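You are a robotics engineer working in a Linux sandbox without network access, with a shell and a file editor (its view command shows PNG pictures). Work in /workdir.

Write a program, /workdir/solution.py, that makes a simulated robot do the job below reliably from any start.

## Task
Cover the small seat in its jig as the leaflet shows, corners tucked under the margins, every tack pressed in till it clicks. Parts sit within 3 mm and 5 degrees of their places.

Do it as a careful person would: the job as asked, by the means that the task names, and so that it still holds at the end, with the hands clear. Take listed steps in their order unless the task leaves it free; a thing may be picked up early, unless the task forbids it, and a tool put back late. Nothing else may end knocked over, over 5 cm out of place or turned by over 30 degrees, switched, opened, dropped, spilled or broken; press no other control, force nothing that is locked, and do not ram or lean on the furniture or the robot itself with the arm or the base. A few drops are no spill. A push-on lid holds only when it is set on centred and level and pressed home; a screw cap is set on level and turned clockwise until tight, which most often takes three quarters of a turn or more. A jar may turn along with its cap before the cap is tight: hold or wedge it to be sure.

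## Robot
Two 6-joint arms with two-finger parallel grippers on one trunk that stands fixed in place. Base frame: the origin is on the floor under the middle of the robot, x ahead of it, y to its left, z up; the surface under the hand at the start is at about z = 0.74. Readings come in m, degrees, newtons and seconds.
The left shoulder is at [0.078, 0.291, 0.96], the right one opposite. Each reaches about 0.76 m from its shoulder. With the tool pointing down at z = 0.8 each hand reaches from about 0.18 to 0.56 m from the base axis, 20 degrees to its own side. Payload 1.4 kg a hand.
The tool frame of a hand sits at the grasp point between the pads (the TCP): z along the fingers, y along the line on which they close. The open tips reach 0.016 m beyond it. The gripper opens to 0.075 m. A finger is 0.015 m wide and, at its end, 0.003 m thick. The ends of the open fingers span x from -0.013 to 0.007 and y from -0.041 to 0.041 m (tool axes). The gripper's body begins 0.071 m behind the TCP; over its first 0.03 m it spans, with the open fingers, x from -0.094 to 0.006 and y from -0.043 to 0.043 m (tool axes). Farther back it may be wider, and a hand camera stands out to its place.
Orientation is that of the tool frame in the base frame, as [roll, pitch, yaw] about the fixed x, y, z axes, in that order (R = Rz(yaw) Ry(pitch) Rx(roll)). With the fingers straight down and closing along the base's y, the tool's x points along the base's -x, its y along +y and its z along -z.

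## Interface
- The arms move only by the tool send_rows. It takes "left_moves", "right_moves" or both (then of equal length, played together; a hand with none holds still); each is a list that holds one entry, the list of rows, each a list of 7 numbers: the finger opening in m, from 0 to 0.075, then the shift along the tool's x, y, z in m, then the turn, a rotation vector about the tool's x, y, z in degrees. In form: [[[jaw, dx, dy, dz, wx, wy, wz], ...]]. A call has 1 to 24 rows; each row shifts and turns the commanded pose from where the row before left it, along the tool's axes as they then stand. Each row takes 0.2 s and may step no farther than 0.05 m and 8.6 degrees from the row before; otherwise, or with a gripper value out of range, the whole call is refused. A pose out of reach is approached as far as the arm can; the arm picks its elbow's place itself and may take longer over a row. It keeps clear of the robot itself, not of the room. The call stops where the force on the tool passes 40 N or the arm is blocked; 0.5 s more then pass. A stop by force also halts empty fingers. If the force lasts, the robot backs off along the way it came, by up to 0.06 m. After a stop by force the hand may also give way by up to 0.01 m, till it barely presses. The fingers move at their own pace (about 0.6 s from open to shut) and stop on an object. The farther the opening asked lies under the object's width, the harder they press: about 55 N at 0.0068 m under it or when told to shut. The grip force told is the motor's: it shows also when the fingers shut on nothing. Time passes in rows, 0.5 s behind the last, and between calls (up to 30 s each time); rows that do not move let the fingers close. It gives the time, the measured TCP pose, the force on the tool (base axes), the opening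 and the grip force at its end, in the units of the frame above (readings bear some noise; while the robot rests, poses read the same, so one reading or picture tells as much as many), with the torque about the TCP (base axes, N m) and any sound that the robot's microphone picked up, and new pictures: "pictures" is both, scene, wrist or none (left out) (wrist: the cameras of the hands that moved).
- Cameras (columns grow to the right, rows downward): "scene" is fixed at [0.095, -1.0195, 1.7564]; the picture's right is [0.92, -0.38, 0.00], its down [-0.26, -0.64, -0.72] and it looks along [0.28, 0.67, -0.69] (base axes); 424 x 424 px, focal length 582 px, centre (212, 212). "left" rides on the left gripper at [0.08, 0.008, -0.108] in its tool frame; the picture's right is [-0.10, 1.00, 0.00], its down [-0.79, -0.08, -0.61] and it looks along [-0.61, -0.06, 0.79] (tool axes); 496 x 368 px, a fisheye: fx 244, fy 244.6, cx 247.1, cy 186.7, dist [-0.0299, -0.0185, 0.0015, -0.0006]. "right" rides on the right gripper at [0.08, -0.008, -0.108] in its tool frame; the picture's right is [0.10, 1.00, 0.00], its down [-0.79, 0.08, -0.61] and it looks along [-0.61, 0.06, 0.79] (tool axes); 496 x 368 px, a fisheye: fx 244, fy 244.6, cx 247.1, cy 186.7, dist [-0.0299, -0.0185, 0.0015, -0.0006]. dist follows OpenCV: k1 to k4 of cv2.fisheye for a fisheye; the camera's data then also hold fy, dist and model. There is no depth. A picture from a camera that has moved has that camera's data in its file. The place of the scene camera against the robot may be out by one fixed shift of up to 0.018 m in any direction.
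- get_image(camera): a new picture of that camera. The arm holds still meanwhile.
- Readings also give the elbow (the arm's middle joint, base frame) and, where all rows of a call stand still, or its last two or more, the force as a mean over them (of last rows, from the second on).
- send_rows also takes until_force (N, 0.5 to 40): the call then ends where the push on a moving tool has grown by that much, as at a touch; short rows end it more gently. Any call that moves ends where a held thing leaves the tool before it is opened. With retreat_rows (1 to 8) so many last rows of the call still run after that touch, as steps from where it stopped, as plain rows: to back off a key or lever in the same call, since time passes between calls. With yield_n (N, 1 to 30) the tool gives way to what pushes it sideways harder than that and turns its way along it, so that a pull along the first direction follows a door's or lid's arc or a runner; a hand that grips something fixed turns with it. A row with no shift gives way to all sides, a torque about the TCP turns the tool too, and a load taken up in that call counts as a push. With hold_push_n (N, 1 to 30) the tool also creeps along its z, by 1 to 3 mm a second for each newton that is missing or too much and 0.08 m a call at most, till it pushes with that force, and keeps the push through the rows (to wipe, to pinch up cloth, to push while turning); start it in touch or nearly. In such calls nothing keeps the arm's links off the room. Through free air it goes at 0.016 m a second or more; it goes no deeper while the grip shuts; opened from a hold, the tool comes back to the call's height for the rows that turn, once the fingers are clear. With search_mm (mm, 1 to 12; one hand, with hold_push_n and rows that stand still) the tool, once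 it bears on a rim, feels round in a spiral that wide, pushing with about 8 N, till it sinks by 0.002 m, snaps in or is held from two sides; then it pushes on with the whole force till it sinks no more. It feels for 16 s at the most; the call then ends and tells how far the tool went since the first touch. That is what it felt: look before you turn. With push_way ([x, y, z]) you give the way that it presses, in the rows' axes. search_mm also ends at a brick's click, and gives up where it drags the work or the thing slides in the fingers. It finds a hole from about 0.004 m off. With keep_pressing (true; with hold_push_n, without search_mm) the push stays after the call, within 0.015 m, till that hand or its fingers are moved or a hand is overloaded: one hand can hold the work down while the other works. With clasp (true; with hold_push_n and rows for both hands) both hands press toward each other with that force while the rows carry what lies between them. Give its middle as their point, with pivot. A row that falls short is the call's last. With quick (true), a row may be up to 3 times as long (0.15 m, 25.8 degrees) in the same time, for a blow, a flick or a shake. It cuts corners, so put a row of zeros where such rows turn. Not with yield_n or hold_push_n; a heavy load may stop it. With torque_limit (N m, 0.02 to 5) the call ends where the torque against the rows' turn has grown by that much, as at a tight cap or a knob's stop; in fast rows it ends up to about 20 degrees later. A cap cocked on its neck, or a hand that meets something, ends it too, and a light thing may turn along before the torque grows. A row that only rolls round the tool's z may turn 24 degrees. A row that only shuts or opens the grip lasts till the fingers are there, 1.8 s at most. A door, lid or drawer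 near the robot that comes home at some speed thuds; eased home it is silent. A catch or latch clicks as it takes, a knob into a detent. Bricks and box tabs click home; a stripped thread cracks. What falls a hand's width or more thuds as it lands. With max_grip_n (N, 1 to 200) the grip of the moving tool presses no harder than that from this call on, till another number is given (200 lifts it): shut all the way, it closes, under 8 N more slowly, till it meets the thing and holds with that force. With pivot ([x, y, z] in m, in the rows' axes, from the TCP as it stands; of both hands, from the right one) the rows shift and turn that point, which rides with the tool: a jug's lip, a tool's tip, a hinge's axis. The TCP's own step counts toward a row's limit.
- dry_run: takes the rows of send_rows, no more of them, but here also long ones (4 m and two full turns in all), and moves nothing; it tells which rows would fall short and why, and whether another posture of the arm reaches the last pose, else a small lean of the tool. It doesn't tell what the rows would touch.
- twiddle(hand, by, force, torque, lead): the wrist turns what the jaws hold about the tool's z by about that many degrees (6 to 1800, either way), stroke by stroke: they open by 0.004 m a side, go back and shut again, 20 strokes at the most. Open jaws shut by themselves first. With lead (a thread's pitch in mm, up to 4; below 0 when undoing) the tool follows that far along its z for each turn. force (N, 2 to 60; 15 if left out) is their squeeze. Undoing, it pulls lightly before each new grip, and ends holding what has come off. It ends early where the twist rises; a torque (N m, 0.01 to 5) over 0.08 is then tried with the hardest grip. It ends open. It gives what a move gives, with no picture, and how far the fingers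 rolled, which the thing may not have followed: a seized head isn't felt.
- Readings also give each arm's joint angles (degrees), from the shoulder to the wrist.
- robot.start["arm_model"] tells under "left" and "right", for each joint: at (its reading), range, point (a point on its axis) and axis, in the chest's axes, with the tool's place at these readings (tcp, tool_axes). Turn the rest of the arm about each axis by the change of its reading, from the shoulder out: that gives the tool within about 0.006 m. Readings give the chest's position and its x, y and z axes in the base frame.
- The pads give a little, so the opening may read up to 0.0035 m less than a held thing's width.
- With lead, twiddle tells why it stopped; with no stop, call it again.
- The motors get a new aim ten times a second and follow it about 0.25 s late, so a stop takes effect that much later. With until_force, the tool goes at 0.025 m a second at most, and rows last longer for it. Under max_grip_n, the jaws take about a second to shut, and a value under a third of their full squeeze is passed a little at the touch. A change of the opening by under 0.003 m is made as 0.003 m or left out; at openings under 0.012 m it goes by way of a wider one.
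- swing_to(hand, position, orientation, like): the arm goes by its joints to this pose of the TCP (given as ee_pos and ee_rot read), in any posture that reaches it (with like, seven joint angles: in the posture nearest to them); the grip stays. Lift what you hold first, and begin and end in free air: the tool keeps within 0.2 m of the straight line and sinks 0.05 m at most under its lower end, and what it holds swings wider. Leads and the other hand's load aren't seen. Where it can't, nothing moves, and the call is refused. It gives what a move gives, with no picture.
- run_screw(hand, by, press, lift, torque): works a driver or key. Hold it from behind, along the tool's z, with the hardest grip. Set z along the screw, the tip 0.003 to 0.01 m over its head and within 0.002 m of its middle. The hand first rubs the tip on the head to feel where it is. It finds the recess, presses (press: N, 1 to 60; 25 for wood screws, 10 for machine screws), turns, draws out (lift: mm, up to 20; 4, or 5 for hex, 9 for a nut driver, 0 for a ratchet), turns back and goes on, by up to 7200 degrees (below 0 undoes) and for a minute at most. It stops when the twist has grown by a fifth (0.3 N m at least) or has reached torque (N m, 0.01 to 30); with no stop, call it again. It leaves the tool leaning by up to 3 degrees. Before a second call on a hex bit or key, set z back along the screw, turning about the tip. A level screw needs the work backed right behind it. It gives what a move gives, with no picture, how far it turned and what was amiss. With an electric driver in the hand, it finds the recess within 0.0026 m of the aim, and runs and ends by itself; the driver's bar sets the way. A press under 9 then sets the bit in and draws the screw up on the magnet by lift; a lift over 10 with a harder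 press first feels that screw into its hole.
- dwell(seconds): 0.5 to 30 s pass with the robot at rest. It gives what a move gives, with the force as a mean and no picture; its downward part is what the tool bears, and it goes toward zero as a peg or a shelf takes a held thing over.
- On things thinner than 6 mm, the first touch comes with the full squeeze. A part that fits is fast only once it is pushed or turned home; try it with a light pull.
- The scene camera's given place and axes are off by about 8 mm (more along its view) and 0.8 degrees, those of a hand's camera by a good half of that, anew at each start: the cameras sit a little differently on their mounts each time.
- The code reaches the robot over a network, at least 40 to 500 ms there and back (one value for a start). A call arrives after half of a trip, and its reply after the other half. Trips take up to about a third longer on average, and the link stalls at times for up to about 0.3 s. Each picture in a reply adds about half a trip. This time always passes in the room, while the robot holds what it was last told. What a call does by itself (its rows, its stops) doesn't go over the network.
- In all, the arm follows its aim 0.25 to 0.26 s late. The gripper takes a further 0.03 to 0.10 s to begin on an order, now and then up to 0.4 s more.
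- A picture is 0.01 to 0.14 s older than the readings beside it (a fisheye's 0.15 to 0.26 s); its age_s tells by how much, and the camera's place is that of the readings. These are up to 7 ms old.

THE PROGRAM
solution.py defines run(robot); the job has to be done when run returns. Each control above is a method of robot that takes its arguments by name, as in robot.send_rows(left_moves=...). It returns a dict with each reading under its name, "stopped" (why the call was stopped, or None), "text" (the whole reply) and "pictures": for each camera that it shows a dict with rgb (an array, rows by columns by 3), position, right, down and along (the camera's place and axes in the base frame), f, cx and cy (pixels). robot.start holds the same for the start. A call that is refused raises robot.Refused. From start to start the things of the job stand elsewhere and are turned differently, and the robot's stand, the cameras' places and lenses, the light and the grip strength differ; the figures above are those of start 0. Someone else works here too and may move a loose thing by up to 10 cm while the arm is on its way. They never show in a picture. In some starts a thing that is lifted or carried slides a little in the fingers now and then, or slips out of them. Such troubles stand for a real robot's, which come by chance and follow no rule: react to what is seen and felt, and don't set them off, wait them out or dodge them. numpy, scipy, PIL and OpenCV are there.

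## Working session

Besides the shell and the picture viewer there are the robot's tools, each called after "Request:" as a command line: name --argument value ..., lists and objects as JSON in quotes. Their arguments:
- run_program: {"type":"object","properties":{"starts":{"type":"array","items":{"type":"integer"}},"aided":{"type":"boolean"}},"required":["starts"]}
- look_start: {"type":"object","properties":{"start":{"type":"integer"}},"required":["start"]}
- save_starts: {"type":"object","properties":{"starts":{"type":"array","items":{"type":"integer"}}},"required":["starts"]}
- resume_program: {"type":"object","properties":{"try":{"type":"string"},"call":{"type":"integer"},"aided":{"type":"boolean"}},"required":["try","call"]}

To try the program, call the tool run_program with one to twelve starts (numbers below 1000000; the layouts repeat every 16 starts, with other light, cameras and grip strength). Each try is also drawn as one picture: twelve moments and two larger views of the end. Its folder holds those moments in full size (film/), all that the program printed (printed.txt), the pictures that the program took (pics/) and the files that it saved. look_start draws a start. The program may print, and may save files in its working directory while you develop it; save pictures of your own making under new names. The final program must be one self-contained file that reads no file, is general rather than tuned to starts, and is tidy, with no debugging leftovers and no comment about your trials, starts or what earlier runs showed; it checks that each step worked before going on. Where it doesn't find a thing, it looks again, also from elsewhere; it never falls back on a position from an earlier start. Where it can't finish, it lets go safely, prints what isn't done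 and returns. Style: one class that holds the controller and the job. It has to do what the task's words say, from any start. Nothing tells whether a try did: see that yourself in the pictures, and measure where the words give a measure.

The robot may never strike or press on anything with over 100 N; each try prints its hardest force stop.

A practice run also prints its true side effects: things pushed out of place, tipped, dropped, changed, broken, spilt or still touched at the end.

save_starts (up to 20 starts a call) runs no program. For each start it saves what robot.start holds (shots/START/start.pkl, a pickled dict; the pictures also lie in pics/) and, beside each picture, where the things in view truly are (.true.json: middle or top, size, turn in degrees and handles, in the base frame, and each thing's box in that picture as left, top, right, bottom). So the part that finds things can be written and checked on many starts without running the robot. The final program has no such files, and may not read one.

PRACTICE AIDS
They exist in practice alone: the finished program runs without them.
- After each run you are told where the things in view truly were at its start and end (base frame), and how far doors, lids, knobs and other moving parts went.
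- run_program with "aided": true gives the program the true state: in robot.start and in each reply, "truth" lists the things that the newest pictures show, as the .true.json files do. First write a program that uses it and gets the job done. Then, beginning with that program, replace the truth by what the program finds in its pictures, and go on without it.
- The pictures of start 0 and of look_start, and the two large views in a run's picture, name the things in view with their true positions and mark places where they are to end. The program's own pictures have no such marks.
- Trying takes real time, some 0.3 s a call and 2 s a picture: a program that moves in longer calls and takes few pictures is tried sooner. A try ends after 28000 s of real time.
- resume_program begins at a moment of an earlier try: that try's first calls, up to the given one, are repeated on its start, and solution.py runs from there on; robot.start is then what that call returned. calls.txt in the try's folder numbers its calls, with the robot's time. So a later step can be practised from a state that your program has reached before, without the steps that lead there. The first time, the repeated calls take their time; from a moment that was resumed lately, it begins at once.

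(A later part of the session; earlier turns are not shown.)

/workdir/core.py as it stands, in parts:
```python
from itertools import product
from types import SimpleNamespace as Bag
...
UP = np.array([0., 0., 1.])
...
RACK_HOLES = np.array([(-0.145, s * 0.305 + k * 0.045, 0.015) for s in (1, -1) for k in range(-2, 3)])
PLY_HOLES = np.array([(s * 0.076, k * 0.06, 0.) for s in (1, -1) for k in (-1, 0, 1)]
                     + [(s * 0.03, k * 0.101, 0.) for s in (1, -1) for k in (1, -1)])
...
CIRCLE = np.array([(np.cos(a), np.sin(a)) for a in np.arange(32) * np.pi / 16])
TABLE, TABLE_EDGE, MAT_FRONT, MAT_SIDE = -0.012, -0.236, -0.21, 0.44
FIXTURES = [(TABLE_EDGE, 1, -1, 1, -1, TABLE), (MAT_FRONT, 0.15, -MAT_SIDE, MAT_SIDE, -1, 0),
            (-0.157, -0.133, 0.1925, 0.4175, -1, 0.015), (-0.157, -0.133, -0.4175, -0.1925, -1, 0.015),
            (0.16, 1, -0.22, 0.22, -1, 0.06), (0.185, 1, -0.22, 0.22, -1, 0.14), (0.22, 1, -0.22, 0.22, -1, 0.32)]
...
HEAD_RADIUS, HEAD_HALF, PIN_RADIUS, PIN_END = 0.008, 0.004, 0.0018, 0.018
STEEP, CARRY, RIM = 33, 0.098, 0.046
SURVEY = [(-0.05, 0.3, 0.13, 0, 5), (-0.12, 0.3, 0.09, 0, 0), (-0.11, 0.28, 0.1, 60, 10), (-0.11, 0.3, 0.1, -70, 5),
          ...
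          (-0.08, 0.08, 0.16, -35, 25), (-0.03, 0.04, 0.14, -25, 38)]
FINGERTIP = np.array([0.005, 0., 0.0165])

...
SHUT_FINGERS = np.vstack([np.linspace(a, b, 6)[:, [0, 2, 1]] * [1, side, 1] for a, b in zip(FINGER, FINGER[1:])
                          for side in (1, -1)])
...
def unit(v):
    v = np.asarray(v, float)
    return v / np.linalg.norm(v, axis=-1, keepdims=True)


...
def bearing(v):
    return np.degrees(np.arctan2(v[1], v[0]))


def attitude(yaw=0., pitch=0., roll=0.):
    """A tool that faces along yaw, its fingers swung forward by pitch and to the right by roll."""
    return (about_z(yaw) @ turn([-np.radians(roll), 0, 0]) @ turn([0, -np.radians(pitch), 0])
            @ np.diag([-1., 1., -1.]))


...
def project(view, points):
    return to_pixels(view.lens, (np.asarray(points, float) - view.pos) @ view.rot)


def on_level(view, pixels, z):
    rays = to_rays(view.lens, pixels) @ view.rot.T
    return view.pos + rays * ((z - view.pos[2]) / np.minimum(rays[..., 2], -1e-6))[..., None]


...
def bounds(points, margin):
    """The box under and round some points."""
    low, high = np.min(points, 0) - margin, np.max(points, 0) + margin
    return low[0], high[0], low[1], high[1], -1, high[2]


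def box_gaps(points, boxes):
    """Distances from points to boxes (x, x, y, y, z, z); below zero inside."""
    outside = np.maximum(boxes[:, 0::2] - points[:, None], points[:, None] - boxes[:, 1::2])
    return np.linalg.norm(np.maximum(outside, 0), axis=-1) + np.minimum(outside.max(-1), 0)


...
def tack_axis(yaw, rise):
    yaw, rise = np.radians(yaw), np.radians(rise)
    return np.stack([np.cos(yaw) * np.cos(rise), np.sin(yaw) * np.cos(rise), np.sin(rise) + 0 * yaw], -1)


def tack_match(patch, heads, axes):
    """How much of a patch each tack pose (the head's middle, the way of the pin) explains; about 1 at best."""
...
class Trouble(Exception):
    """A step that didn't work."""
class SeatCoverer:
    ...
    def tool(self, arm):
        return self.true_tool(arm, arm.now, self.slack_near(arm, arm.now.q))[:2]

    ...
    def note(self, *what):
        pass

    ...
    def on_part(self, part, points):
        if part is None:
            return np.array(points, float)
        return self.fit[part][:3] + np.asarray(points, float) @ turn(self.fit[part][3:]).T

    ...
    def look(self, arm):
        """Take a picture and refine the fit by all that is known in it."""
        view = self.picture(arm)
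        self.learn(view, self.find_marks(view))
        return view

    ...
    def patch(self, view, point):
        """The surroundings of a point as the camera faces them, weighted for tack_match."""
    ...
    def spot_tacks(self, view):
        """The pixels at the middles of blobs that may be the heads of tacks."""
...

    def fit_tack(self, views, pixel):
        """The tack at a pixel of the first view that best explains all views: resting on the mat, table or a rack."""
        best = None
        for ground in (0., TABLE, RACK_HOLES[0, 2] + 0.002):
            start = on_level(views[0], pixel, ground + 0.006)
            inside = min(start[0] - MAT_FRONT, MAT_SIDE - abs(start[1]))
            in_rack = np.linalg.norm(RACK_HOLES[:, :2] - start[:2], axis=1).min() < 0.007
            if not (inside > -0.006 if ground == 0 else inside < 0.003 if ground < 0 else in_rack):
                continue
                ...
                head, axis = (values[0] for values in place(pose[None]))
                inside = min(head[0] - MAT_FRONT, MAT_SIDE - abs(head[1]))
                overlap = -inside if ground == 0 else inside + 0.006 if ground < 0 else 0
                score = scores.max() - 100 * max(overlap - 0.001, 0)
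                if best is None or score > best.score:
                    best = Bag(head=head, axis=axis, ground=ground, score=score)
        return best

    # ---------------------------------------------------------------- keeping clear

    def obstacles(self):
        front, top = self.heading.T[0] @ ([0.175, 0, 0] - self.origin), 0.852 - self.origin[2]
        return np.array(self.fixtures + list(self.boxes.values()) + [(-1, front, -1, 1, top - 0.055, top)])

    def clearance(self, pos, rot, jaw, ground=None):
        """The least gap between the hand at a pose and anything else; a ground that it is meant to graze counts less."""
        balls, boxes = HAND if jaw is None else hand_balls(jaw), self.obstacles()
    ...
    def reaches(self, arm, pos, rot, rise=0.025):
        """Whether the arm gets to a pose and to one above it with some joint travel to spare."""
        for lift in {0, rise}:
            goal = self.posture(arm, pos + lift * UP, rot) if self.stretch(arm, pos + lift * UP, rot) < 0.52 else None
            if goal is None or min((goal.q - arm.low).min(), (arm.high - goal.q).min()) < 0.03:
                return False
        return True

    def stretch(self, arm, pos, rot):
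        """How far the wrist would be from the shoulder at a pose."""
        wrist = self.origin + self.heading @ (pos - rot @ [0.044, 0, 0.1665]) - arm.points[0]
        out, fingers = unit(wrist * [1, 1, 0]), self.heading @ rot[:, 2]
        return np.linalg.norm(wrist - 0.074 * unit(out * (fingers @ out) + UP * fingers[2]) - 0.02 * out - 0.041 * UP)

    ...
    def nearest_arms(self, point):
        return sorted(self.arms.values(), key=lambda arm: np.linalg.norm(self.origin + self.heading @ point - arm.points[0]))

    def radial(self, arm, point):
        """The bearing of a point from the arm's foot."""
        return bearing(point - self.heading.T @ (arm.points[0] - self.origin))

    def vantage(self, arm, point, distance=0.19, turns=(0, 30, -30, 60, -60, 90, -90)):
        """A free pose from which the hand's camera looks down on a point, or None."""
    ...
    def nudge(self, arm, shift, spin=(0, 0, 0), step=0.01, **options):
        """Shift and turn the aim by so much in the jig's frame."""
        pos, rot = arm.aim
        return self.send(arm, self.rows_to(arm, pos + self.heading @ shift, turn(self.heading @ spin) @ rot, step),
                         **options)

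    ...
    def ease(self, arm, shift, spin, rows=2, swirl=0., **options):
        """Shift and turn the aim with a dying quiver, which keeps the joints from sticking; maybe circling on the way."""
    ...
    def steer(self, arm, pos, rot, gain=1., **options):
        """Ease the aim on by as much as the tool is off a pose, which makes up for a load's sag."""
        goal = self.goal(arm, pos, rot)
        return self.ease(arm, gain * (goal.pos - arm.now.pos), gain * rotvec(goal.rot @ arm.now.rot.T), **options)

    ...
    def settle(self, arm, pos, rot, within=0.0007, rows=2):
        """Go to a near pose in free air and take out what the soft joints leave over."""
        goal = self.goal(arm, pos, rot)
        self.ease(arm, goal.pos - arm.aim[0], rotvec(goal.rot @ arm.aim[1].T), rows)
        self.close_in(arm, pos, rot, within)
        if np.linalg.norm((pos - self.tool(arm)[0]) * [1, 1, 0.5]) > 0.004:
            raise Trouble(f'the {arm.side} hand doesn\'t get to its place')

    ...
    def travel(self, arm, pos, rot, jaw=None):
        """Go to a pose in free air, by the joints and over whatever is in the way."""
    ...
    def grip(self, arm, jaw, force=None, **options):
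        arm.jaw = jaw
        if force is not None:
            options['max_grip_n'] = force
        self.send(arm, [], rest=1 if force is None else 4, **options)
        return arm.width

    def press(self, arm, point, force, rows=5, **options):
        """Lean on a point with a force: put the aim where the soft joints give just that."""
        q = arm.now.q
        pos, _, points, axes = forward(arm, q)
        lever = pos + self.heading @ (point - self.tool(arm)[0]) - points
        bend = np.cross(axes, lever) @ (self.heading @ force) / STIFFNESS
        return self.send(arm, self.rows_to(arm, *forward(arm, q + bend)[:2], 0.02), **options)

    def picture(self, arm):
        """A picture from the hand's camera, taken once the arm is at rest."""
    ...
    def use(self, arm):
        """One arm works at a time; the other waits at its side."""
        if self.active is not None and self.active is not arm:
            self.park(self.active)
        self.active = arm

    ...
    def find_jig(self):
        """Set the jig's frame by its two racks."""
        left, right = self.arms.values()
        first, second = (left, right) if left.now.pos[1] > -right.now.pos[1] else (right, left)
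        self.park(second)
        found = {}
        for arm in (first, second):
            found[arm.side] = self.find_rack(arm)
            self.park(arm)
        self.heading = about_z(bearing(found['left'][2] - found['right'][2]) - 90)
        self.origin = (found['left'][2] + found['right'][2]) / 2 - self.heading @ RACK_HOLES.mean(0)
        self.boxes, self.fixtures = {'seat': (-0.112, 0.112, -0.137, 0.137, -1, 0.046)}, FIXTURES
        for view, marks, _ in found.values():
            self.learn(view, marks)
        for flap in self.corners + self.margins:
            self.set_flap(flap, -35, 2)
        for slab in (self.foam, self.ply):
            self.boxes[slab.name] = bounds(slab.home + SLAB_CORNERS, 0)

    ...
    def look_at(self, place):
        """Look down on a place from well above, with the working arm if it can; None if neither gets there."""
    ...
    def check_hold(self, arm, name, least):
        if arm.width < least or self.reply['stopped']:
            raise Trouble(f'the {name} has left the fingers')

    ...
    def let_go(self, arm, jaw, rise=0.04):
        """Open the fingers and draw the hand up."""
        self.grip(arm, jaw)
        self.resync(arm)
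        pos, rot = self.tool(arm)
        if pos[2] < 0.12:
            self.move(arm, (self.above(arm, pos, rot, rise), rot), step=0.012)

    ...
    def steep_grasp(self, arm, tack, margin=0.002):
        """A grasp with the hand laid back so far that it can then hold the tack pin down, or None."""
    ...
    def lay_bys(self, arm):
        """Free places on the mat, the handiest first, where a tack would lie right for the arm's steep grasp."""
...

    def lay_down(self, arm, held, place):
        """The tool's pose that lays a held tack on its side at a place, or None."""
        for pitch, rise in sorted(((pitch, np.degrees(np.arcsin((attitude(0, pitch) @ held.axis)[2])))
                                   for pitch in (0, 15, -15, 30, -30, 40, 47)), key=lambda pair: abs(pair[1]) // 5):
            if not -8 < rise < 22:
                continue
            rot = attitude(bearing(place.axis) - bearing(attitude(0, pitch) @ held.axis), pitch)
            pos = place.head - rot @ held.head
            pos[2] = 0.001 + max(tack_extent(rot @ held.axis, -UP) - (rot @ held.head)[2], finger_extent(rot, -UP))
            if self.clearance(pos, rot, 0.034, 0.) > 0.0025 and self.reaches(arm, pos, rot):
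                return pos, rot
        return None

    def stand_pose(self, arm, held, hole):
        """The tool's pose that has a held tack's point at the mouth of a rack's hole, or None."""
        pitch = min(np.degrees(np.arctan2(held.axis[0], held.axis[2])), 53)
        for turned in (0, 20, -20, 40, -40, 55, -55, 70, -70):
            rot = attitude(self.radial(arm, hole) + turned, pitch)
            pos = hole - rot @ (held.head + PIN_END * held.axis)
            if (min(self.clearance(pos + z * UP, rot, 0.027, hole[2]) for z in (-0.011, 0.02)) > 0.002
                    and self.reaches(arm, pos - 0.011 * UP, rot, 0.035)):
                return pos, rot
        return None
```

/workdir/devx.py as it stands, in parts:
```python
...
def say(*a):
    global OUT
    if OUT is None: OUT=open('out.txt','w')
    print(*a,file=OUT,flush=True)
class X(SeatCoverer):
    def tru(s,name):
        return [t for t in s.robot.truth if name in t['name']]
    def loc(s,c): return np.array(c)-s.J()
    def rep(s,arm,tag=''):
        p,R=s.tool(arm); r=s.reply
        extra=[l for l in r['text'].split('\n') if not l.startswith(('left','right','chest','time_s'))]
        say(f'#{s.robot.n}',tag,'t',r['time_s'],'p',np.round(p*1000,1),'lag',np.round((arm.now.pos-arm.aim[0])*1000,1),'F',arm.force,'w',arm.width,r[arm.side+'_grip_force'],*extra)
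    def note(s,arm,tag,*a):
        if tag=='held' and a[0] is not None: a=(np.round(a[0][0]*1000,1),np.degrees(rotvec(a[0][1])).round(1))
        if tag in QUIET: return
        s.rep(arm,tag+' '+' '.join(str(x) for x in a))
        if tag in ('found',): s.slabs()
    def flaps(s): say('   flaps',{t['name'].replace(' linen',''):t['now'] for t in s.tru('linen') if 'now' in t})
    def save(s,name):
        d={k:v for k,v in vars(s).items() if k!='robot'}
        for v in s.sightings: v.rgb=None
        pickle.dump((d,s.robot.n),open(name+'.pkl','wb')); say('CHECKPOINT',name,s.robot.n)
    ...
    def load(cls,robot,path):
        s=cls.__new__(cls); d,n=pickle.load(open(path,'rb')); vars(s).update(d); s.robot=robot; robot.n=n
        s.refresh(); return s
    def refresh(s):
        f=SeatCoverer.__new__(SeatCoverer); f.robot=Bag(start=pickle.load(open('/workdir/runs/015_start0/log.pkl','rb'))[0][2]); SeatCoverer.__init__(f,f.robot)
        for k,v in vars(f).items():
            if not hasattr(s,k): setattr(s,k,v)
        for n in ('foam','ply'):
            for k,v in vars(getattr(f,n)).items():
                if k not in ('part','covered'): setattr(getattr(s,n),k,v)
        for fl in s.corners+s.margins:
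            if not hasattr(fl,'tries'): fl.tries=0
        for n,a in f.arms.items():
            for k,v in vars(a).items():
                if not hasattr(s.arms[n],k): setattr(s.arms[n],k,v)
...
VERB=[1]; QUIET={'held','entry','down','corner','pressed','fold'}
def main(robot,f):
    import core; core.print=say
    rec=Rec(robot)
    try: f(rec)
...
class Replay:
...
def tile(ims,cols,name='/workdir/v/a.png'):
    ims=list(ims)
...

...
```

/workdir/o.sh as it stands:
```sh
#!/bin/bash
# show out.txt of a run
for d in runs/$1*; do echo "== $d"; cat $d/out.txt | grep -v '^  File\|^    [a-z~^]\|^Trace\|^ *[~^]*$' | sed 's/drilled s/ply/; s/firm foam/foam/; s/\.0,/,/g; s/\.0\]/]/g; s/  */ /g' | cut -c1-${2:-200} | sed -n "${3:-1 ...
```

```bash
cd /workdir && cp core.py old_core5.py && python3 - <<'EOF'
s=open('core.py').read()
s=s.replace("""FINGERTIP = np""","""BATTENS = [(x - 0.008, x + 0.008, y - 0.11, y + 0.11, -1, 0.008) for x in (-0.035, 0.085) for y in (0.305, -0.305)]
FINGERTIP = np""")
s=s.replace("""-1, 0.046)}, FIXTURES""","""-1, 0.046)}, FIXTURES + BATTENS""")
i=s.index("    def stand_pose(self")
s=s[:i]+'''    def note_tacks(self, view, place):
        """Renew the list of loose tacks by a picture; it is trusted most round the place that it is aimed at."""
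        seen = [self.fit_tack([view], pixel) for pixel in self.spot_tacks(view)]
        seen = [tack for tack in seen if tack is not None and tack.score > 0.6]
        for tack in seen:
            tack.tries = max([old.tries for old in self.tacks if np.linalg.norm(old.head - tack.head) < 0.014], default=0)
        self.tacks = seen + [old for old in self.tacks
                             if all(np.linalg.norm(old.head - tack.head) > 0.014 for tack in seen)
                             and (np.linalg.norm((old.head - place)[:2]) > 0.06 or self.patch(view, old.head).seen < 0.8)]

    def view_ground(self, arm, place, **options):
        """Look closely at a place for tacks; None if the arm can't."""
        pose = self.vantage(arm, place, **options)
        if pose is None:
            return None
        self.use(arm)
        self.travel(arm, *pose, jaw=0.06)
        view = self.look(arm)
        self.note_tacks(view, place)
        return view

    def tack_near(self, place, within):
        tack = min(self.tacks, key=lambda tack: np.linalg.norm(tack.head - place), default=None)
        if tack is None or np.linalg.norm(tack.head - place) > within:
            raise Trouble('a tack isn\\'t where it was')
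        return tack

    def take_tack(self, arm, tack, grasp, overview):
        """Take a tack; returns its pose in the tool's axes."""
        self.use(arm)
        self.travel(arm, grasp.pos + 0.025 * UP, grasp.rot, jaw=grasp.jaw)
        view = self.look(arm)
        again = self.fit_tack([view], project(view, tack.head), like=tack)
        self.note(arm, 'again', grasp.kind, np.round(tack.head * 1000, 1), round(bearing(tack.axis)), np.round(again.head * 1000, 1), round(bearing(again.axis)), again.score.round(2))
        if again.score < 0.45 or np.linalg.norm(again.head - tack.head) > 0.005:
            raise Trouble('a tack has moved')
        pos = grasp.pos + again.head - tack.head
        self.settle(arm, pos + 0.007 * UP, grasp.rot, rows=3)
        self.steer(arm, pos, grasp.rot, rows=3)
        self.note(arm, 'at', np.round(pos * 1000, 1))
        self.grip(arm, 0., 25)
        self.tacks = [other for other in self.tacks if other is not tack]
        pos, rot = self.tool(arm)
        held = Bag(head=rot.T @ (again.head - pos), axis=rot.T @ tack.axis, width=arm.width)
        if grasp.kind != 'ends':
            held.head[1], held.axis = 0, unit(held.axis * [1, 0, 1])
        self.note(arm, 'gripped', np.round(held.head * 1000, 1), held.axis)
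        if abs(arm.width - GRIP_WIDTHS[grasp.kind]) > 0.0017:
            raise Trouble('the fingers don\\'t get hold of a tack')
        self.nudge(arm, 0.025 * UP)
        self.check_hold(arm, 'tack', held.width - 0.002)
        return held

    def shift_tack(self, tack, overview, users):
        """Lay a tack down where one of some arms can take it steeply."""
        grasps = sorted(self.grasps(tack), key=lambda grasp: -grasp.merit)
        for arm, user in product(self.nearest_arms(tack.head), users):
            places = list(islice(self.lay_bys(user), 8))
            for grasp in grasps:
                held = Bag(head=grasp.rot.T @ (tack.head - grasp.pos), axis=grasp.rot.T @ tack.axis)
                if not self.reaches(arm, grasp.pos, grasp.rot):
                    continue
                place = next((place for place in places if self.lay_down(arm, held, place)), None)
                if place is not None:
                    self.note(arm, 'shift', grasp.kind, round(grasp.yaw), grasp.pitch, grasp.merit.round(1), place.head, round(bearing(place.axis)))
                    held = self.take_tack(arm, tack, grasp, overview)
                    pos, rot = self.lay_down(arm, held, place, 0)
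                    self.travel(arm, pos + 0.02 * UP, rot)
                    self.check_hold(arm, 'tack', held.width - 0.002)
                    self.steer(arm, pos, rot, rows=4)
                    self.let_go(arm, held.width + 0.012)
                    place.tries = tack.tries + 0.3
                    self.tacks.append(place)
                    return place
        raise Trouble('neither hand can get at a tack')

    def insert_pose(self, arm, held, hole):
        """The tool's pose that has a held tack's point at the mouth of an eyelet, or None."""
        pitch = min(np.degrees(np.arctan2(held.axis[0], held.axis[2])), 53)
        for turned in (0, 15, -15, 30, -30, 45, -45):
            rot = attitude(self.radial(arm, hole) + turned, pitch)
            pos = hole - rot @ (held.head + PIN_END * held.axis)
            if (self.clearance(pos - 0.01 * UP, rot, 0.027, RIM) > 0.003 and self.stretch(arm, pos, rot) < 0.506
                    and self.reaches(arm, pos - 0.01 * UP, rot, 0.06)):
                return pos, rot
        return None

    def hole_place(self, index):
        """The mouth of an eyelet, as far over toward the hole beneath as is of use."""
        hole = self.on_part(self.ply.part, PLY_HOLES[index])
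        eyelets = np.vstack([self.on_part(flap.part, flap.eyelets) for flap in self.margins])
        eyelet = eyelets[np.linalg.norm(eyelets - hole, axis=1).argmin()]
        return np.r_[(0.6 * hole + 0.4 * eyelet)[:2], RIM + 0.001]

    def insert_tack(self, arm, held, index):
        """Stand a held tack in an eyelet."""
        pos, rot = self.insert_pose(arm, held, self.hole_place(index))
        self.travel(arm, pos + 0.05 * UP, rot)
        self.look(arm)
        self.note(arm, 'carried', held)
        self.check_hold(arm, 'tack', held.width - 0.002)
        pos = self.hole_place(index) - rot @ (held.head + PIN_END * held.axis)
        self.settle(arm, pos + 0.004 * UP, rot, rows=5)
        self.picture(arm)
        self.note(arm, 'over', held, np.round(pos * 1000, 1))
        self.steer(arm, pos - 0.005 * UP, rot, rows=4)
        for swirl in (0.002, 0.003, 0.004):
            self.picture(arm)
            self.note(arm, 'tried', held)
            if self.tool(arm)[0][2] < pos[2] - 0.003:
                break
            self.ease(arm, np.zeros(3), np.zeros(3), rows=12, swirl=swirl)
        self.nudge(arm, -0.005 * UP, step=0.003, rest=1)
        self.picture(arm)
        self.note(arm, 'in', held)
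        self.let_go(arm, 0.026, 0.025)
        self.picture(arm)
        self.note(arm, 'left', held)

    def press_pose(self, arm, top):
        """The steepest pose that has the ends of the shut fingers on a tack's head, or None."""
        for pitch, turned in product((5, 15, 25, 32, 39, 46, 53), (0, 20, -20)):
            rot = attitude(self.radial(arm, top) + turned, pitch)
            points = SHUT_FINGERS @ rot.T
            pos = top - points[points[:, 2] < points[:, 2].min() + 0.0003].mean(0)
            if (self.stretch(arm, pos, rot) < 0.495 and self.reaches(arm, pos - 0.01 * UP, rot, 0.04)
                    and self.clearance(pos, rot, 0.) > 0.004):
                return pos, rot
        return None

    def press_tack(self, arm, index):
        top = self.hole_place(index) + 0.012 * UP
        pos, rot = self.press_pose(arm, top)
        self.travel(arm, pos + 0.025 * UP, rot, jaw=0.)
        self.look(arm)
        self.settle(arm, pos + 0.006 * UP, rot, rows=3)
        self.steer(arm, pos - 0.004 * UP, rot, rows=4)
        self.note(arm, 'touch', np.round(pos * 1000, 1), np.round(np.degrees(np.arccos(-rot[2, 2]))))
        for force in (6, 12, 18, 24, 30, 36):
            self.press(arm, top, -force * UP, rest=2, pictures='wrist')
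            self.note(arm, 'push', force, index)
            if 'click' in self.reply['text'] or self.reply['stopped']:
                break
        self.press(arm, top, 0 * UP)
        self.nudge(arm, 0.025 * UP)
        self.boxes[f'tack {index}'] = bounds([top - 0.012 * UP], 0.008)
'''
s=s.replace("from itertools import product","from itertools import islice, product")
s=s.replace("STEEP, CARRY","GRIP_WIDTHS = {'head': 0.015, 'pin': 0.0028, 'ends': 0.021}\nSTEEP, CARRY")
s=s.replace("def lay_down(self, arm, held, place):","def lay_down(self, arm, held, place, margin=0.0025):").replace("if self.clearance(pos, rot, 0.034, 0.) > 0.0025 and","if self.clearance(pos, rot, 0.034, 0.) > margin and")
i=s.index("    def fit_tack(self"); k=s.index("    # ---------------------------------------------------------------- keeping clear")
s=s[:i]+'''    def ground_under(self, point):
        """The height of what a tack would rest on at a place."""
        boxes = np.array(self.fixtures + [self.boxes['seat']])
        over = (boxes[:, 0:4:2] < point[:2]).all(1) & (boxes[:, 1:4:2] > point[:2]).all(1)
        return boxes[over, 5].max(initial=TABLE)

    def fit_tack(self, views, pixel, like=None):
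        """The tack at a pixel of the first view that best explains all views: lying, upside down or standing in a rack."""
        best = Bag(score=0.)
        for ground in (0., TABLE, RACK_HOLES[0, 2], RIM) if like is None else (like.ground,):
            start = on_level(views[0], pixel, ground + 0.006)
            if ground not in [self.ground_under(start + np.r_[0.007 * way, 0]) for way in CIRCLE[::4]]:
                continue
            patches = [self.patch(view, start) for view in views]
            patches = [patch for patch in patches if patch.seen > 0.3]
            if not patches:
                continue

            def place(poses):
                rise = np.radians(poses[:, 3])
                height = ground + HEAD_RADIUS * np.abs(np.cos(rise)) + HEAD_HALF * np.abs(np.sin(rise))
                ray = patches[0].ray
                heads = start + np.c_[poses[:, :2], 0 * rise] + np.outer((height - start[2]) / ray[2], ray)
                return heads, tack_axis(poses[:, 2], poses[:, 3])

            def rate(poses):
                return sum(tack_match(patch, *place(poses)) for patch in patches) / len(patches)

            kinds = [[(0, 0, yaw, 0) for yaw in range(0, 360, 15)], [(0, 0, 0, 90)]]
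            if like is not None:
                kinds = [[(0, 0, bearing(like.axis), np.degrees(np.arcsin(like.axis[2])).round())]]
            elif np.linalg.norm(RACK_HOLES[:, :2] - start[:2], axis=1).min() < 0.006 and ground == RACK_HOLES[0, 2]:
                kinds = [[(0, 0, 0, -90)]]
            for poses in kinds:
                poses = np.array(poses, float)
                pose = poses[rate(poses).argmax()]
                steps = np.diag([0.002, 0.002, 10, 10])[:2 if abs(pose[3]) > 80 else 3]
                for _ in range(16):
                    poses = pose + np.vstack([0 * pose, steps, -steps])
                    if len(steps) > 2 and like is None:
                        poses[:, 3] = self.pin_rise(*place(poses), ground)
                    scores = rate(poses)
                    pose, steps = poses[scores.argmax()], steps * (0.5 if scores.argmax() == 0 else 1)
                    if steps[0, 0] < 0.0001:
                        break
                head, axis = (values[0] for values in place(pose[None]))
                tack = Bag(head=head, axis=axis, ground=ground, score=scores.max() + 0.1 * (pose[3] < -80), tries=0)
                if axis[2] > -0.9:
                    tack.score -= 100 * self.misfit(tack)
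                if tack.score > best.score:
                    best = tack
        return best

    def pin_rise(self, heads, axes, ground):
        """By how many degrees the pins of lying tacks have to slope up to clear the mat's edge."""
        level = unit(axes * [1, 1, 0])
        along = np.arange(0.006, PIN_END, 0.001)
        points = heads[:, None] + along[:, None] * level[:, None]
        over = (points[..., 0] > MAT_FRONT) & (np.abs(points[..., 1]) < MAT_SIDE)
        return np.degrees((over * np.arctan2(PIN_RADIUS - ground - HEAD_RADIUS, along)).max(1)).clip(0, 40) * (ground < 0)

    def misfit(self, tack):
        """How far a tack's head would be sunk into something, or would hang in the air."""
        across = unit(np.cross(tack.axis, [0.001, 0, 1]))
        rim = tack.head + HEAD_RADIUS * CIRCLE @ np.array([across, np.cross(tack.axis, across)])
        rim = np.vstack([rim + side * HEAD_HALF * tack.axis for side in (1, -1)])
        gap = box_gaps(rim, np.array(self.fixtures + [self.boxes['seat']])).min()
        return max(abs(gap) - 0.0015, 0)

'''+s[k:]
s=s.replace("[tack for tack in seen if tack is not None and tack.score > 0.6]","[tack for tack in seen if tack.score > 0.6]")
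open('core.py','w').write(s)
d=open('devx.py').read()
d=d.replace("""        if tag in QUIET: return
""","""        if tag in QUIET: return
        if a and isinstance(a[0],Bag):
            p,R=s.tool(arm); h=p+R@a[0].head; ax=R@a[0].axis; s.rep(arm,tag+' '+' '.join(str(x) for x in a[1:])); s.near(h+0.007*ax,ax); return
""").replace("""    def flaps(s)""","""    def near(s,p,ax=None):
        if s.robot.truth and s.tru('tack'):
            t=min(s.tru('tack'),key=lambda t:np.linalg.norm(s.loc(t['centre'])-p)); say('      mid',np.round(p*1000,1),'' if ax is None else round(np.degrees(np.arccos(-ax[2]))),'truth',np.round(s.loc(t['centre'])*1000),t['tilt'],t['yaw'])
    def flaps(s)""").replace("""        for fl in s.corners""","""        s.fixtures=FIXTURES+BATTENS
        for n in ('foam','ply'):
            if s.ply.covered: s.boxes.pop(n,None)
        for fl in s.corners""").replace("""'F',arm.force,'w',arm.width,r[arm.side+'_grip_force'],*extra)""","""'F',arm.force.round(),'w',arm.width,*extra)""")
open('devx.py','w').write(d)
EOF
cat > solution.py <<'EOF'
import sys; sys.path.insert(0,'/workdir')
from devx import *
def job(r):
    s=X.load(r,'/workdir/runs/025_start0/folded.pkl'); VERB[0]=1
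    A=s.arms['right']
    for y in (-0.08,-0.28): s.view_ground(A,np.array([-0.17,y,0]))
    say([(np.round(t.head*1000).tolist(),round(bearing(t.axis)),t.axis[2].round(1),t.score.round(2)) for t in s.tacks])
    for p,index in [((-0.168,-0.022,0.008),0)]:
        v=s.view_ground(A,np.array(p)); t=s.tack_near(p,0.03); g=s.steep_grasp(A,t)
        if g is None:
            t=s.shift_tack(t,v,[A]); v=s.view_ground(A,t.head); t=s.tack_near(t.head,0.02); g=s.steep_grasp(A,t)
        h=s.take_tack(A,t,g,v); s.held=h; s.save('held')
        s.insert_tack(A,h,index); s.save('stood')
        s.press_tack(A,index); s.look_at(s.hole_place(index)); s.near(s.hole_place(index))
def run(robot): main(robot,job)
EOF
cat > t25.py <<'EOF'
from devx import *
import devx,sys
devx.OUT=open('/dev/null','w')
for run in ('025_start0','025_start1','025_start2'):
    r=Replay(run); s=X.load(r,f'runs/{run}/surveyed.pkl'); s.__class__=P; r.i=8; k=int(run[9:])
    s.boxes.pop('foam'); T=pickle.load(open('alltacks.pkl','rb'))[k]
    for n in range(18):
        v=s.picture(None); out=[]
        for px in s.spot_tacks(v):
            t=s.fit_tack([v],px)
            if t.score>0.5:
                m=t.head+0.007*t.axis; c,y,ti=min(T,key=lambda u:np.linalg.norm(u[0]-m)); d=np.linalg.norm(c-m)
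                ta=np.degrees(np.arccos(-t.axis[2]))
                if d>0.006 or abs(ta-ti)>10: out.append((np.round(m*1000).tolist(),round(ta),round(float(t.score),2),round(d*1000),ti))
                else: out.append(round(float(t.score),2))
        print(run,n,out)
EOF
python3 t25.py
```

```text
025_start0 0 [0.85]
025_start0 1 [0.99, 0.96, 0.83, ([45.0, -331.0, 8.0], 90, 0.51, 231, 91)]
025_start0 2 [0.98, ([-227.0, -501.0, -4.0], 90, 0.85, 116, 91)]
025_start0 3 [([34.0, -263.0, 8.0], 90, 0.9, 227, 91), 1.0]
025_start0 4 []
025_start0 5 [0.91, 1.04, 1.01, 1.0]
025_start0 6 [0.58, 1.02, 0.99]
025_start0 7 [1.07, ([-226.0, 60.0, -4.0], 90, 1.22, 6, 180)]
025_start0 8 [0.77]
025_start0 9 [1.1, 0.87, 1.28, 0.89]
025_start0 10 [0.99, ([-227.0, 53.0, -4.0], 90, 1.36, 6, 180), 0.98, 1.15, 1.29, 0.89]
025_start0 11 [1.17, 1.44, 0.88]
025_start0 12 [0.97, 1.05, ([54.0, 323.0, 8.0], 90, 1.17, 155, 91)]
025_start0 13 [([-95.0, 353.0, 11.0], 180, 0.82, 8, 91), 0.86, ([-60.0, 135.0, 54.0], 90, 0.75, 93, 91)]
025_start0 14 [0.75, 1.16, 1.38, 0.74, ([-227.0, 50.0, -4.0], 90, 1.16, 8, 180), 0.9, 0.81]
025_start0 15 [0.81, ([-227.0, 49.0, -4.0], 90, 1.12, 8, 180)]
025_start0 16 [0.76]
025_start0 17 []
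025_start1 0 [1.08, 1.11]
025_start1 1 [0.96, 1.21, 1.07, 1.09, 0.87, ([45.0, -331.0, 8.0], 90, 0.89, 155, 91), ([41.0, -272.0, 8.0], 90, 0.95, 153, 91)]
025_start1 2 [([25.0, -122.0, 54.0], 90, 0.95, 165, 91), 1.21, 1.02, 1.19, ([43.0, -278.0, 8.0], 90, 0.71, 153, 91)]
025_start1 3 [1.13, 1.03, ([41.0, -262.0, 8.0], 90, 0.54, 155, 91)]
025_start1 4 []
025_start1 5 [1.27, 1.04, 0.86]
025_start1 6 [1.05, 0.95]
025_start1 7 [1.08, ([-84.0, -122.0, 54.0], 90, 0.51, 70, 91), 0.82, 0.98]
025_start1 8 [([-162.0, 187.0, 8.0], 90, 1.3, 7, 91)]
025_start1 9 [([-141.0, 451.0, -4.0], 90, 1.08, 15, 91), 1.18]
025_start1 10 [1.1, 1.35, ([-137.0, 451.0, -4.0], 90, 1.12, 16, 91), 1.29, ([-197.0, 30.0, 8.0], 90, 0.85, 9, 91)]
025_start1 11 [1.01]
025_start1 12 [1.13, 0.57]
025_start1 13 []
025_start1 14 [1.12, ([-140.0, 453.0, -4.0], 90, 0.96, 17, 91), 1.18, 1.18, 0.79, ([-108.0, 60.0, 57.0], 180, 0.63, 98, 91), ([-105.0, 59.0, 54.0], 90, 0.64, 99, 91)]
025_start1 15 [1.25, 1.23, 0.9]
025_start1 16 [1.08, 1.32]
025_start1 17 [1.37, 1.23]
025_start2 0 [([20.0, -335.0, 8.0], 90, 0.94, 201, 91), ([20.0, -277.0, 8.0], 90, 1.09, 200, 91)]
025_start2 1 [1.15, ([-170.0, -211.0, 11.0], 180, 1.02, 9, 91), ([-171.0, -211.0, 11.0], 180, 1.01, 9, 91), 1.19, 0.98, ([17.0, -330.0, 8.0], 90, 0.73, 200, 91), ([17.0, -275.0, 8.0], 90, 0.85, 197, 91)]
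025_start2 2 [([-184.0, -376.0, 8.0], 90, 1.1, 9, 91), ([19.0, -272.0, 8.0], 90, 0.51, 197, 91)]
025_start2 3 [1.33, ([20.0, -278.0, 8.0], 90, 1.17, 200, 91), ([-171.0, -204.0, 8.0], 90, 0.65, 13, 91)]
025_start2 4 [([19.0, -278.0, 8.0], 90, 0.53, 200, 91), ([154.0, -448.0, 11.0], 180, 0.78, 322, 91), ([105.0, -190.0, 8.0], 90, 0.77, 258, 91)]
025_start2 5 [1.12, 0.72, 1.01, 1.13, 1.15]
025_start2 6 [1.07, 1.16]
025_start2 7 [([-228.0, 68.0, -4.0], 90, 1.29, 10, 91)]
025_start2 8 []
025_start2 9 [([-167.0, 474.0, -4.0], 90, 1.08, 12, 91)]
025_start2 10 [1.38, ([-229.0, 138.0, -4.0], 90, 1.15, 11, 107), 1.57, 0.59, 0.57, ([-54.0, 202.0, 11.0], 180, 0.64, 107, 0)]
025_start2 11 [1.21, 0.72, 0.81]
025_start2 12 [1.32, ([-228.0, 136.0, -4.0], 90, 0.88, 12, 107)]
025_start2 13 []
025_start2 14 [1.13, 1.38, 1.47, ([42.0, 335.0, 8.0], 90, 1.22, 200, 0)]
025_start2 15 [1.39, 1.45]
025_start2 16 []
025_start2 17 [1.16, 1.12]
```

Request:
resume_program --try "025_start0" --call 146 --aided true

```text
start 0: the program ran to its end; ended at 364 s after 6 calls; force stops 0; side effects: none; picture: runs/026_start0/film.png
truly, at the start (base frame, m): firm foam slab middle [0.535, 0.225, 0.775], turned -90.0 degrees; drilled seat ply middle [0.535, -0.385, 0.765], turned -90.0 degrees; press tack middle [0.369, 0.065, 0.76], turned 102.0 degrees; press tack middle [0.4, 0.233, 0.76], turned 176.0 degrees; press tack middle [0.331, 0.334, 0.76], turned -90.0 degrees; press tack middle [0.453, 0.385, 0.748], turned 67.0 degrees; press tack middle [0.41, 0.267, 0.76], turned 49.0 degrees; press tack middle [0.34, -0.099, 0.76], turned -162.0 degrees; press tack middle [0.287, -0.024, 0.751], turned 170.0 degrees; press tack middle [0.334, -0.478, 0.76], turned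 177.0 degrees; press tack middle [0.323, -0.291, 0.76], turned -22.0 degrees; press tack middle [0.315, -0.232, 0.76], turned -87.0 degrees; front linen margin middle [0.403, -0.08, 0.812], turned to -35.1 degrees (shut -60.0, open 93.0); front right linen corner middle [0.418, -0.197, 0.811], turned to -35.1 degrees (shut -60.0, open 93.0); front left linen corner middle [0.418, 0.037, 0.811], turned to -35.1 degrees (shut -60.0, open 93.0); right linen margin middle [0.51, -0.211, 0.812], turned to -35.1 degrees (shut -60.0, open 93.0)
truly, at the end (base frame, m): firm foam slab middle [0.509, -0.078, 0.771], turned -90.0 degrees; drilled seat ply middle [0.509, -0.078, 0.79], turned -90.0 degrees; press tack middle [0.372, 0.065, 0.76], turned 15.0 degrees; press tack middle [0.4, 0.236, 0.76], turned 90.0 degrees; press tack middle [0.335, 0.334, 0.76], turned -3.0 degrees; press tack middle [0.453, 0.385, 0.748], turned 67.0 degrees; press tack middle [0.413, 0.265, 0.76], turned -37.0 degrees; press tack middle [0.342, -0.102, 0.76], turned -75.0 degrees; press tack middle [0.287, -0.024, 0.751], turned 170.0 degrees; press tack middle [0.334, -0.475, 0.76], turned 90.0 degrees; press tack middle [0.325, -0.288, 0.76], turned 65.0 degrees; press tack middle [0.318, -0.232, 0.76], turned 0.0 degrees; front linen margin middle [0.43, -0.079, 0.798], turned to 91.2 degrees (shut -60.0, open 93.0); front right linen corner middle [0.437, -0.176, 0.796], turned to 90.7 degrees (shut -60.0, open 93.0); front left linen corner middle [0.437, 0.019, 0.796], turned to 90.7 degrees (shut -60.0, open 93.0); covering jig middle [0.48, -0.08, 0.753], turned -90.0 degrees
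truly, parts that move: front linen margin turns from -60 (shut) to 93 (open) degrees: -35.1 at the start, -44.4 to 91.2 on the way, 91.2 at the end; front right linen corner turns from -60 (shut) to 93 (open) degrees: -35.1 at the start, -36.5 to 90.7 on the way, 90.7 at the end; front left linen corner turns from -60 (shut) to 93 (open) degrees: -35.1 at the start, -36 to 90.8 on the way, 90.7 at the end; right linen margin turns from -60 (shut) to 93 (open) degrees: -35.1 at the start, -36.2 to 91.3 on the way, 91.2 at the end; left linen margin turns from -60 (shut) to 93 (open) degrees: -35.1 at the start, -35.8 to 91.3 on the way, 91.2 at the end; back left linen corner turns from -60 (shut) to 93 (open) degrees: -35.1 at the start, -36.1 to 91 on the way, 90.7 at the end; yellow air stapler magazine slide slides from 0 (shut) to 110 (open) mm: 0 at the start, 0 to 0 on the way, 0 at the end; back right linen corner turns from -60 (shut) to 93 (open) degrees: -35.1 at the start, -36.1 to 91.2 on the way, 90.7 at the end
EXC
```

```bash
cd /workdir && ./o.sh 026; python3 - <<'EOF'
from devx import *
log=pickle.load(open('runs/026_start0/log.pkl','rb'))
tile([list(r['pictures'].values())[0]['rgb'] for n,k,r in log[1:] if r.get('pictures')],3)
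EOF
```

```text
== runs/026_start0
 look right 3 3 jump [ 0.1 -0.2 -0.3]
 look right 8 8 jump [ 0.1 0.2 -0.1]
[([-191, -156, 8], 88, np.float64(0.0), np.float64(0.96)), ([-179, -209, 8], 160, np.float64(0.0), np.float64(0.93)), ([-173, -21, 8], 16, np.float64(0.0), np.float64(0.82)), ([-180, -394, 8], -64, np
 look right 5 5 jump [-0. 0.5 -0.1]
AttributeError: 'float' object has no attribute 'round'
```

View /workdir/v/a.png

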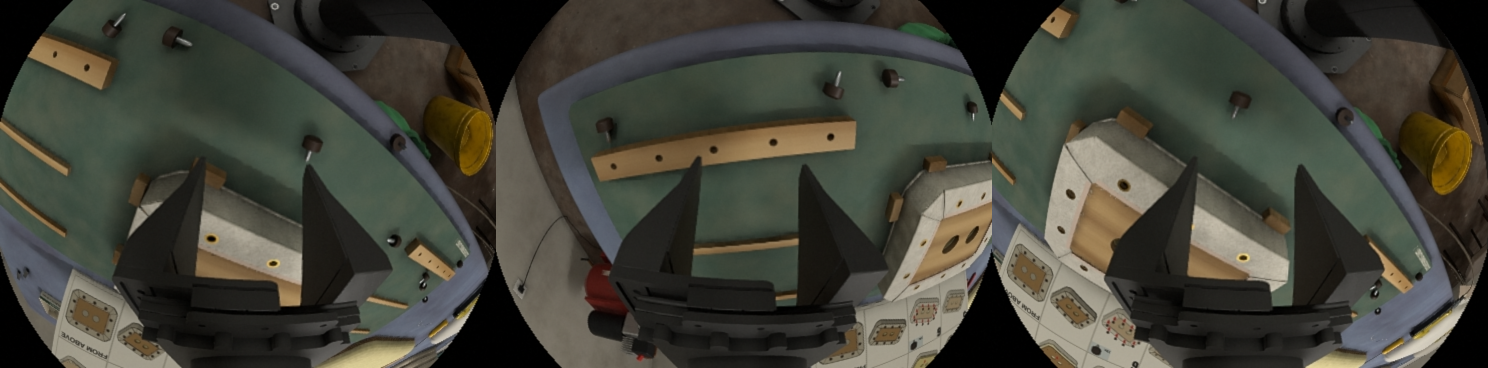

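```bash
cd /workdir && sed -i 's/grasp.merit.round(1)/round(grasp.merit, 1)/; s/again.score.round(2)/round(again.score, 2)/' core.py && sed -i 's/t.axis\[2\].round(1),t.score.round(2)/round(float(t.axis[2]),1),round(float(t.score),2)/' solution.py
```

```text
(no output)
```

Request:
resume_program --try "025_start0" --call 146 --aided true

```text
start 0: the program ran to its end; ended at 482 s after 62 calls; force stops 0; side effects: none; picture: runs/027_start0/film.png
truly, at the start (base frame, m): firm foam slab middle [0.535, 0.225, 0.775], turned -90.0 degrees; drilled seat ply middle [0.535, -0.385, 0.765], turned -90.0 degrees; press tack middle [0.369, 0.065, 0.76], turned 102.0 degrees; press tack middle [0.4, 0.233, 0.76], turned 176.0 degrees; press tack middle [0.331, 0.334, 0.76], turned -90.0 degrees; press tack middle [0.453, 0.385, 0.748], turned 67.0 degrees; press tack middle [0.41, 0.267, 0.76], turned 49.0 degrees; press tack middle [0.34, -0.099, 0.76], turned -162.0 degrees; press tack middle [0.287, -0.024, 0.751], turned 170.0 degrees; press tack middle [0.334, -0.478, 0.76], turned 177.0 degrees; press tack middle [0.323, -0.291, 0.76], turned -22.0 degrees; press tack middle [0.315, -0.232, 0.76], turned -87.0 degrees; front linen margin middle [0.403, -0.08, 0.812], turned to -35.1 degrees (shut -60.0, open 93.0); front right linen corner middle [0.418, -0.197, 0.811], turned to -35.1 degrees (shut -60.0, open 93.0); front left linen corner middle [0.418, 0.037, 0.811], turned to -35.1 degrees (shut -60.0, open 93.0); right linen margin middle [0.51, -0.211, 0.812], turned to -35.1 degrees (shut -60.0, open 93.0)
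truly, at the end (base frame, m): firm foam slab middle [0.508, -0.078, 0.771], turned -90.0 degrees; drilled seat ply middle [0.509, -0.078, 0.79], turned -90.0 degrees; press tack middle [0.372, 0.065, 0.76], turned 15.0 degrees; press tack middle [0.4, 0.236, 0.76], turned 90.0 degrees; press tack middle [0.335, 0.334, 0.76], turned -3.0 degrees; press tack middle [0.453, 0.385, 0.748], turned 67.0 degrees; press tack middle [0.413, 0.265, 0.76], turned -37.0 degrees; press tack middle [0.585, -0.139, 0.799], turned 170.0 degrees; press tack middle [0.287, -0.024, 0.751], turned 170.0 degrees; press tack middle [0.334, -0.475, 0.76], turned 90.0 degrees; press tack middle [0.325, -0.288, 0.76], turned 65.0 degrees; press tack middle [0.318, -0.232, 0.76], turned 0.0 degrees; back right linen corner middle [0.582, -0.176, 0.796], turned to 90.7 degrees (shut -60.0, open 93.0); right linen margin middle [0.51, -0.183, 0.798], turned to 91.2 degrees (shut -60.0, open 93.0); back linen margin middle [0.589, -0.079, 0.798], turned to 91.2 degrees (shut -60.0, open 93.0); sewn linen cover middle [0.51, -0.079, 0.774], turned -90.0 degrees
truly, parts that move: front linen margin turns from -60 (shut) to 93 (open) degrees: -35.1 at the start, -35.1 to 91.2 on the way, 91.2 at the end; front right linen corner turns from -60 (shut) to 93 (open) degrees: -35.1 at the start, -35.1 to 90.7 on the way, 90.7 at the end; front left linen corner turns from -60 (shut) to 93 (open) degrees: -35.1 at the start, -35.1 to 90.7 on the way, 90.7 at the end; right linen margin turns from -60 (shut) to 93 (open) degrees: -35.1 at the start, -35.1 to 91.3 on the way, 91.2 at the end; back linen margin turns from -60 (shut) to 93 (open) degrees: 91.2 at the start, 91 to 93 on the way, 91.2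 at the end; back right linen corner turns from -60 (shut) to 93 (open) degrees: 90.7 at the start, 90.6 to 93 on the way, 90.7 at the end; back left linen corner turns from -60 (shut) to 93 (open) degrees: 90.7 at the start, 90.7 to 90.7 on the way, 90.7 at the end
```

```bash
cd /workdir && ./o.sh 027 260
```

```text
== runs/027_start0
 look right 4 4 jump [ 0.2 -0.4 -0.2]
 look right 8 8 jump [ 0. 0.3 -0.1]
[([-191, -156, 8], 88, 0, 0.98), ([-179, -209, 8], 159, 0, 0.95), ([-173, -20, 8], 121, 0, 0.73), ([-180, -394, 8], -61, 0, 0.84), ([-148, -525, -4], -65, 0, 1.07), ([-223, 55, -4], 128, 0, 1.27), ([-138, 154, 8], -74, 0, 1.01)]
 look right 5 5 jump [ 0.2 -0. -0.1]
#152 shift head 18 0 4.0 [-0.175 -0.1 0.008] -75 t 363.6 p [-151.9 -2.2 80.8] lag [1.1 0.8 3.6] F [ 1. -1. 0.] w 0.06
 look right 1 1 jump [-0.5 -0.2 -0.2]
#154 again head [-173.3 -23.8 8. ] 18 [-171.8 -23.8 8. ] 17 0.96 t 367.6 p [-176.6 -24.1 43. ] lag [-0.6 0. -0.3] F [ 1. 0. -1.] w 0.027
#160 at [-173.7 -24.4 18.5] t 382.8 p [-173.9 -24.1 18.6] lag [ 0.6 -0.8 0.9] F [ 1. 0. -0.] w 0.027
#161 gripped [-1.8 0. 10.9] [-1. 0. -0.0014] t 384.8 p [-173.7 -23.7 18.9] lag [ 0.8 -0.4 1.1] F [-1. -0. -0.] w 0.0148
 look right 4 4 jump [0.4 0.2 0.1]
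 look right 8 8 jump [-0.2 -0.8 0.3]
#170 again head [-176.3 -99.2 8. ] -74 [-176.3 -99.7 8. ] -76 0.9 t 407.6 p [-177.9 -93.8 45.1] lag [ 0.7 -1. 1.7] F [-0. -1. 0.] w 0.027
#173 at [-178.3 -92.5 18.1] t 415.5 p [-178. -93. 19.2] lag [ 0.9 -0.9 2.1] F [-1. -1. 1.] w 0.027
#174 gripped [-0.6 0. 13.3] [ 0.8354 -0. 0.5496] t 417.8 p [-177.9 -93. 19.4] lag [ 1. -0.9 2.3] F [ 1. -0. 1.] w 0.0148
CHECKPOINT held 175
 look right 4 4 jump [-0. 0.1 0. ]
#178 carried t 427.4 p [ 65.2 -62.8 126.3] lag [-0.5 -1.6 3.7] F [0. 1. 0.] w 0.0148
 mid [ 75.1 -59.8 111.7] 4 truth [ 75. -59. 113.] 5 171.0
#182 over [ 65.9 -62.1 72.5] t 436.3 p [ 66.2 -62.2 76.6] lag [ 0.7 -2. 1. ] F [-0. -0. -1.] w 0.0148
 mid [ 76.2 -59.2 62.1] 4 truth [ 76. -58. 63.] 5 171.0
#184 tried t 440.0 p [ 67.3 -61.6 69.7] lag [ 2.1 -1.6 3.3] F [0. 0. 1.] w 0.0148
 mid [ 77.4 -58.5 55.2] 3 truth [ 77. -58. 56.] 4 171.0
#186 tried t 445.4 p [ 64.9 -61.9 66.2] lag [-0.3 -1.9 -0.3] F [-0. 0. -0.] w 0.0148
 mid [ 74.8 -58.9 51.6] 4 truth [ 74. -58. 52.] 5 171.0
#188 in t 447.5 p [ 66.1 -61.9 65.6] lag [ 0.9 -1.9 4.1] F [-0. 1. 1.] w 0.0148
 mid [ 76.1 -58.9 51. ] 4 truth [ 76. -58. 52.] 5 171.0
#191 left t 450.5 p [ 65.4 -63. 87.5] lag [-0.6 -1.5 -3.1] F [-1. 1. -0.] w 0.0258
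 mid [ 75.3 -60. 72.9] 4 truth [ 76. -58. 47.] 0 169.0
CHECKPOINT stood 191
 look right 7 7 jump [-0.2 -0.3 0. ]
#199 touch [ 72.5 -60.1 74.7] 25.0 t 470.0 p [ 74.7 -61.1 76.5] lag [ 4.5 -3.4 9. ] F [5. 2. 3.] w 0.0
#200 push 6 0 t 471.5 p [ 73. -62.9 73.7] lag [20.3 5.2 27.2] F [-1. -0. 4.] w 0.0
#201 push 12 0 t 473.2 p [ 71.3 -63.4 70.5] lag [43.7 14.2 54.1] F [ 1. 0. 11.] w 0.0
#202 push 18 0 t 474.7 p [ 69.4 -64.4 68.1] lag [68.9 23.1 78.3] F [ 1. 1. 18.] w 0.0
#203 push 24 0 t 476.2 p [ 67.2 -65.6 64.6] lag [95.1 31.9 97.5] F [-0. 1. 22.] w 0.0
#204 push 30 0 t 477.8 p [ 72.8 -62.8 72.9] lag [0. 0. 0.] F [-2. -0. 4.] w 0.0 stops so far: 1 stopped in row 4 (right hand): the arm was blocked (hand on something outside); the commanded pose is now the measured one
 look right 10 10 jump [ 0.5 -0.1 -0. ]
 mid [ 75.2 -59.2 47. ] truth [ 75. -59. 47.] 0 170.0
```

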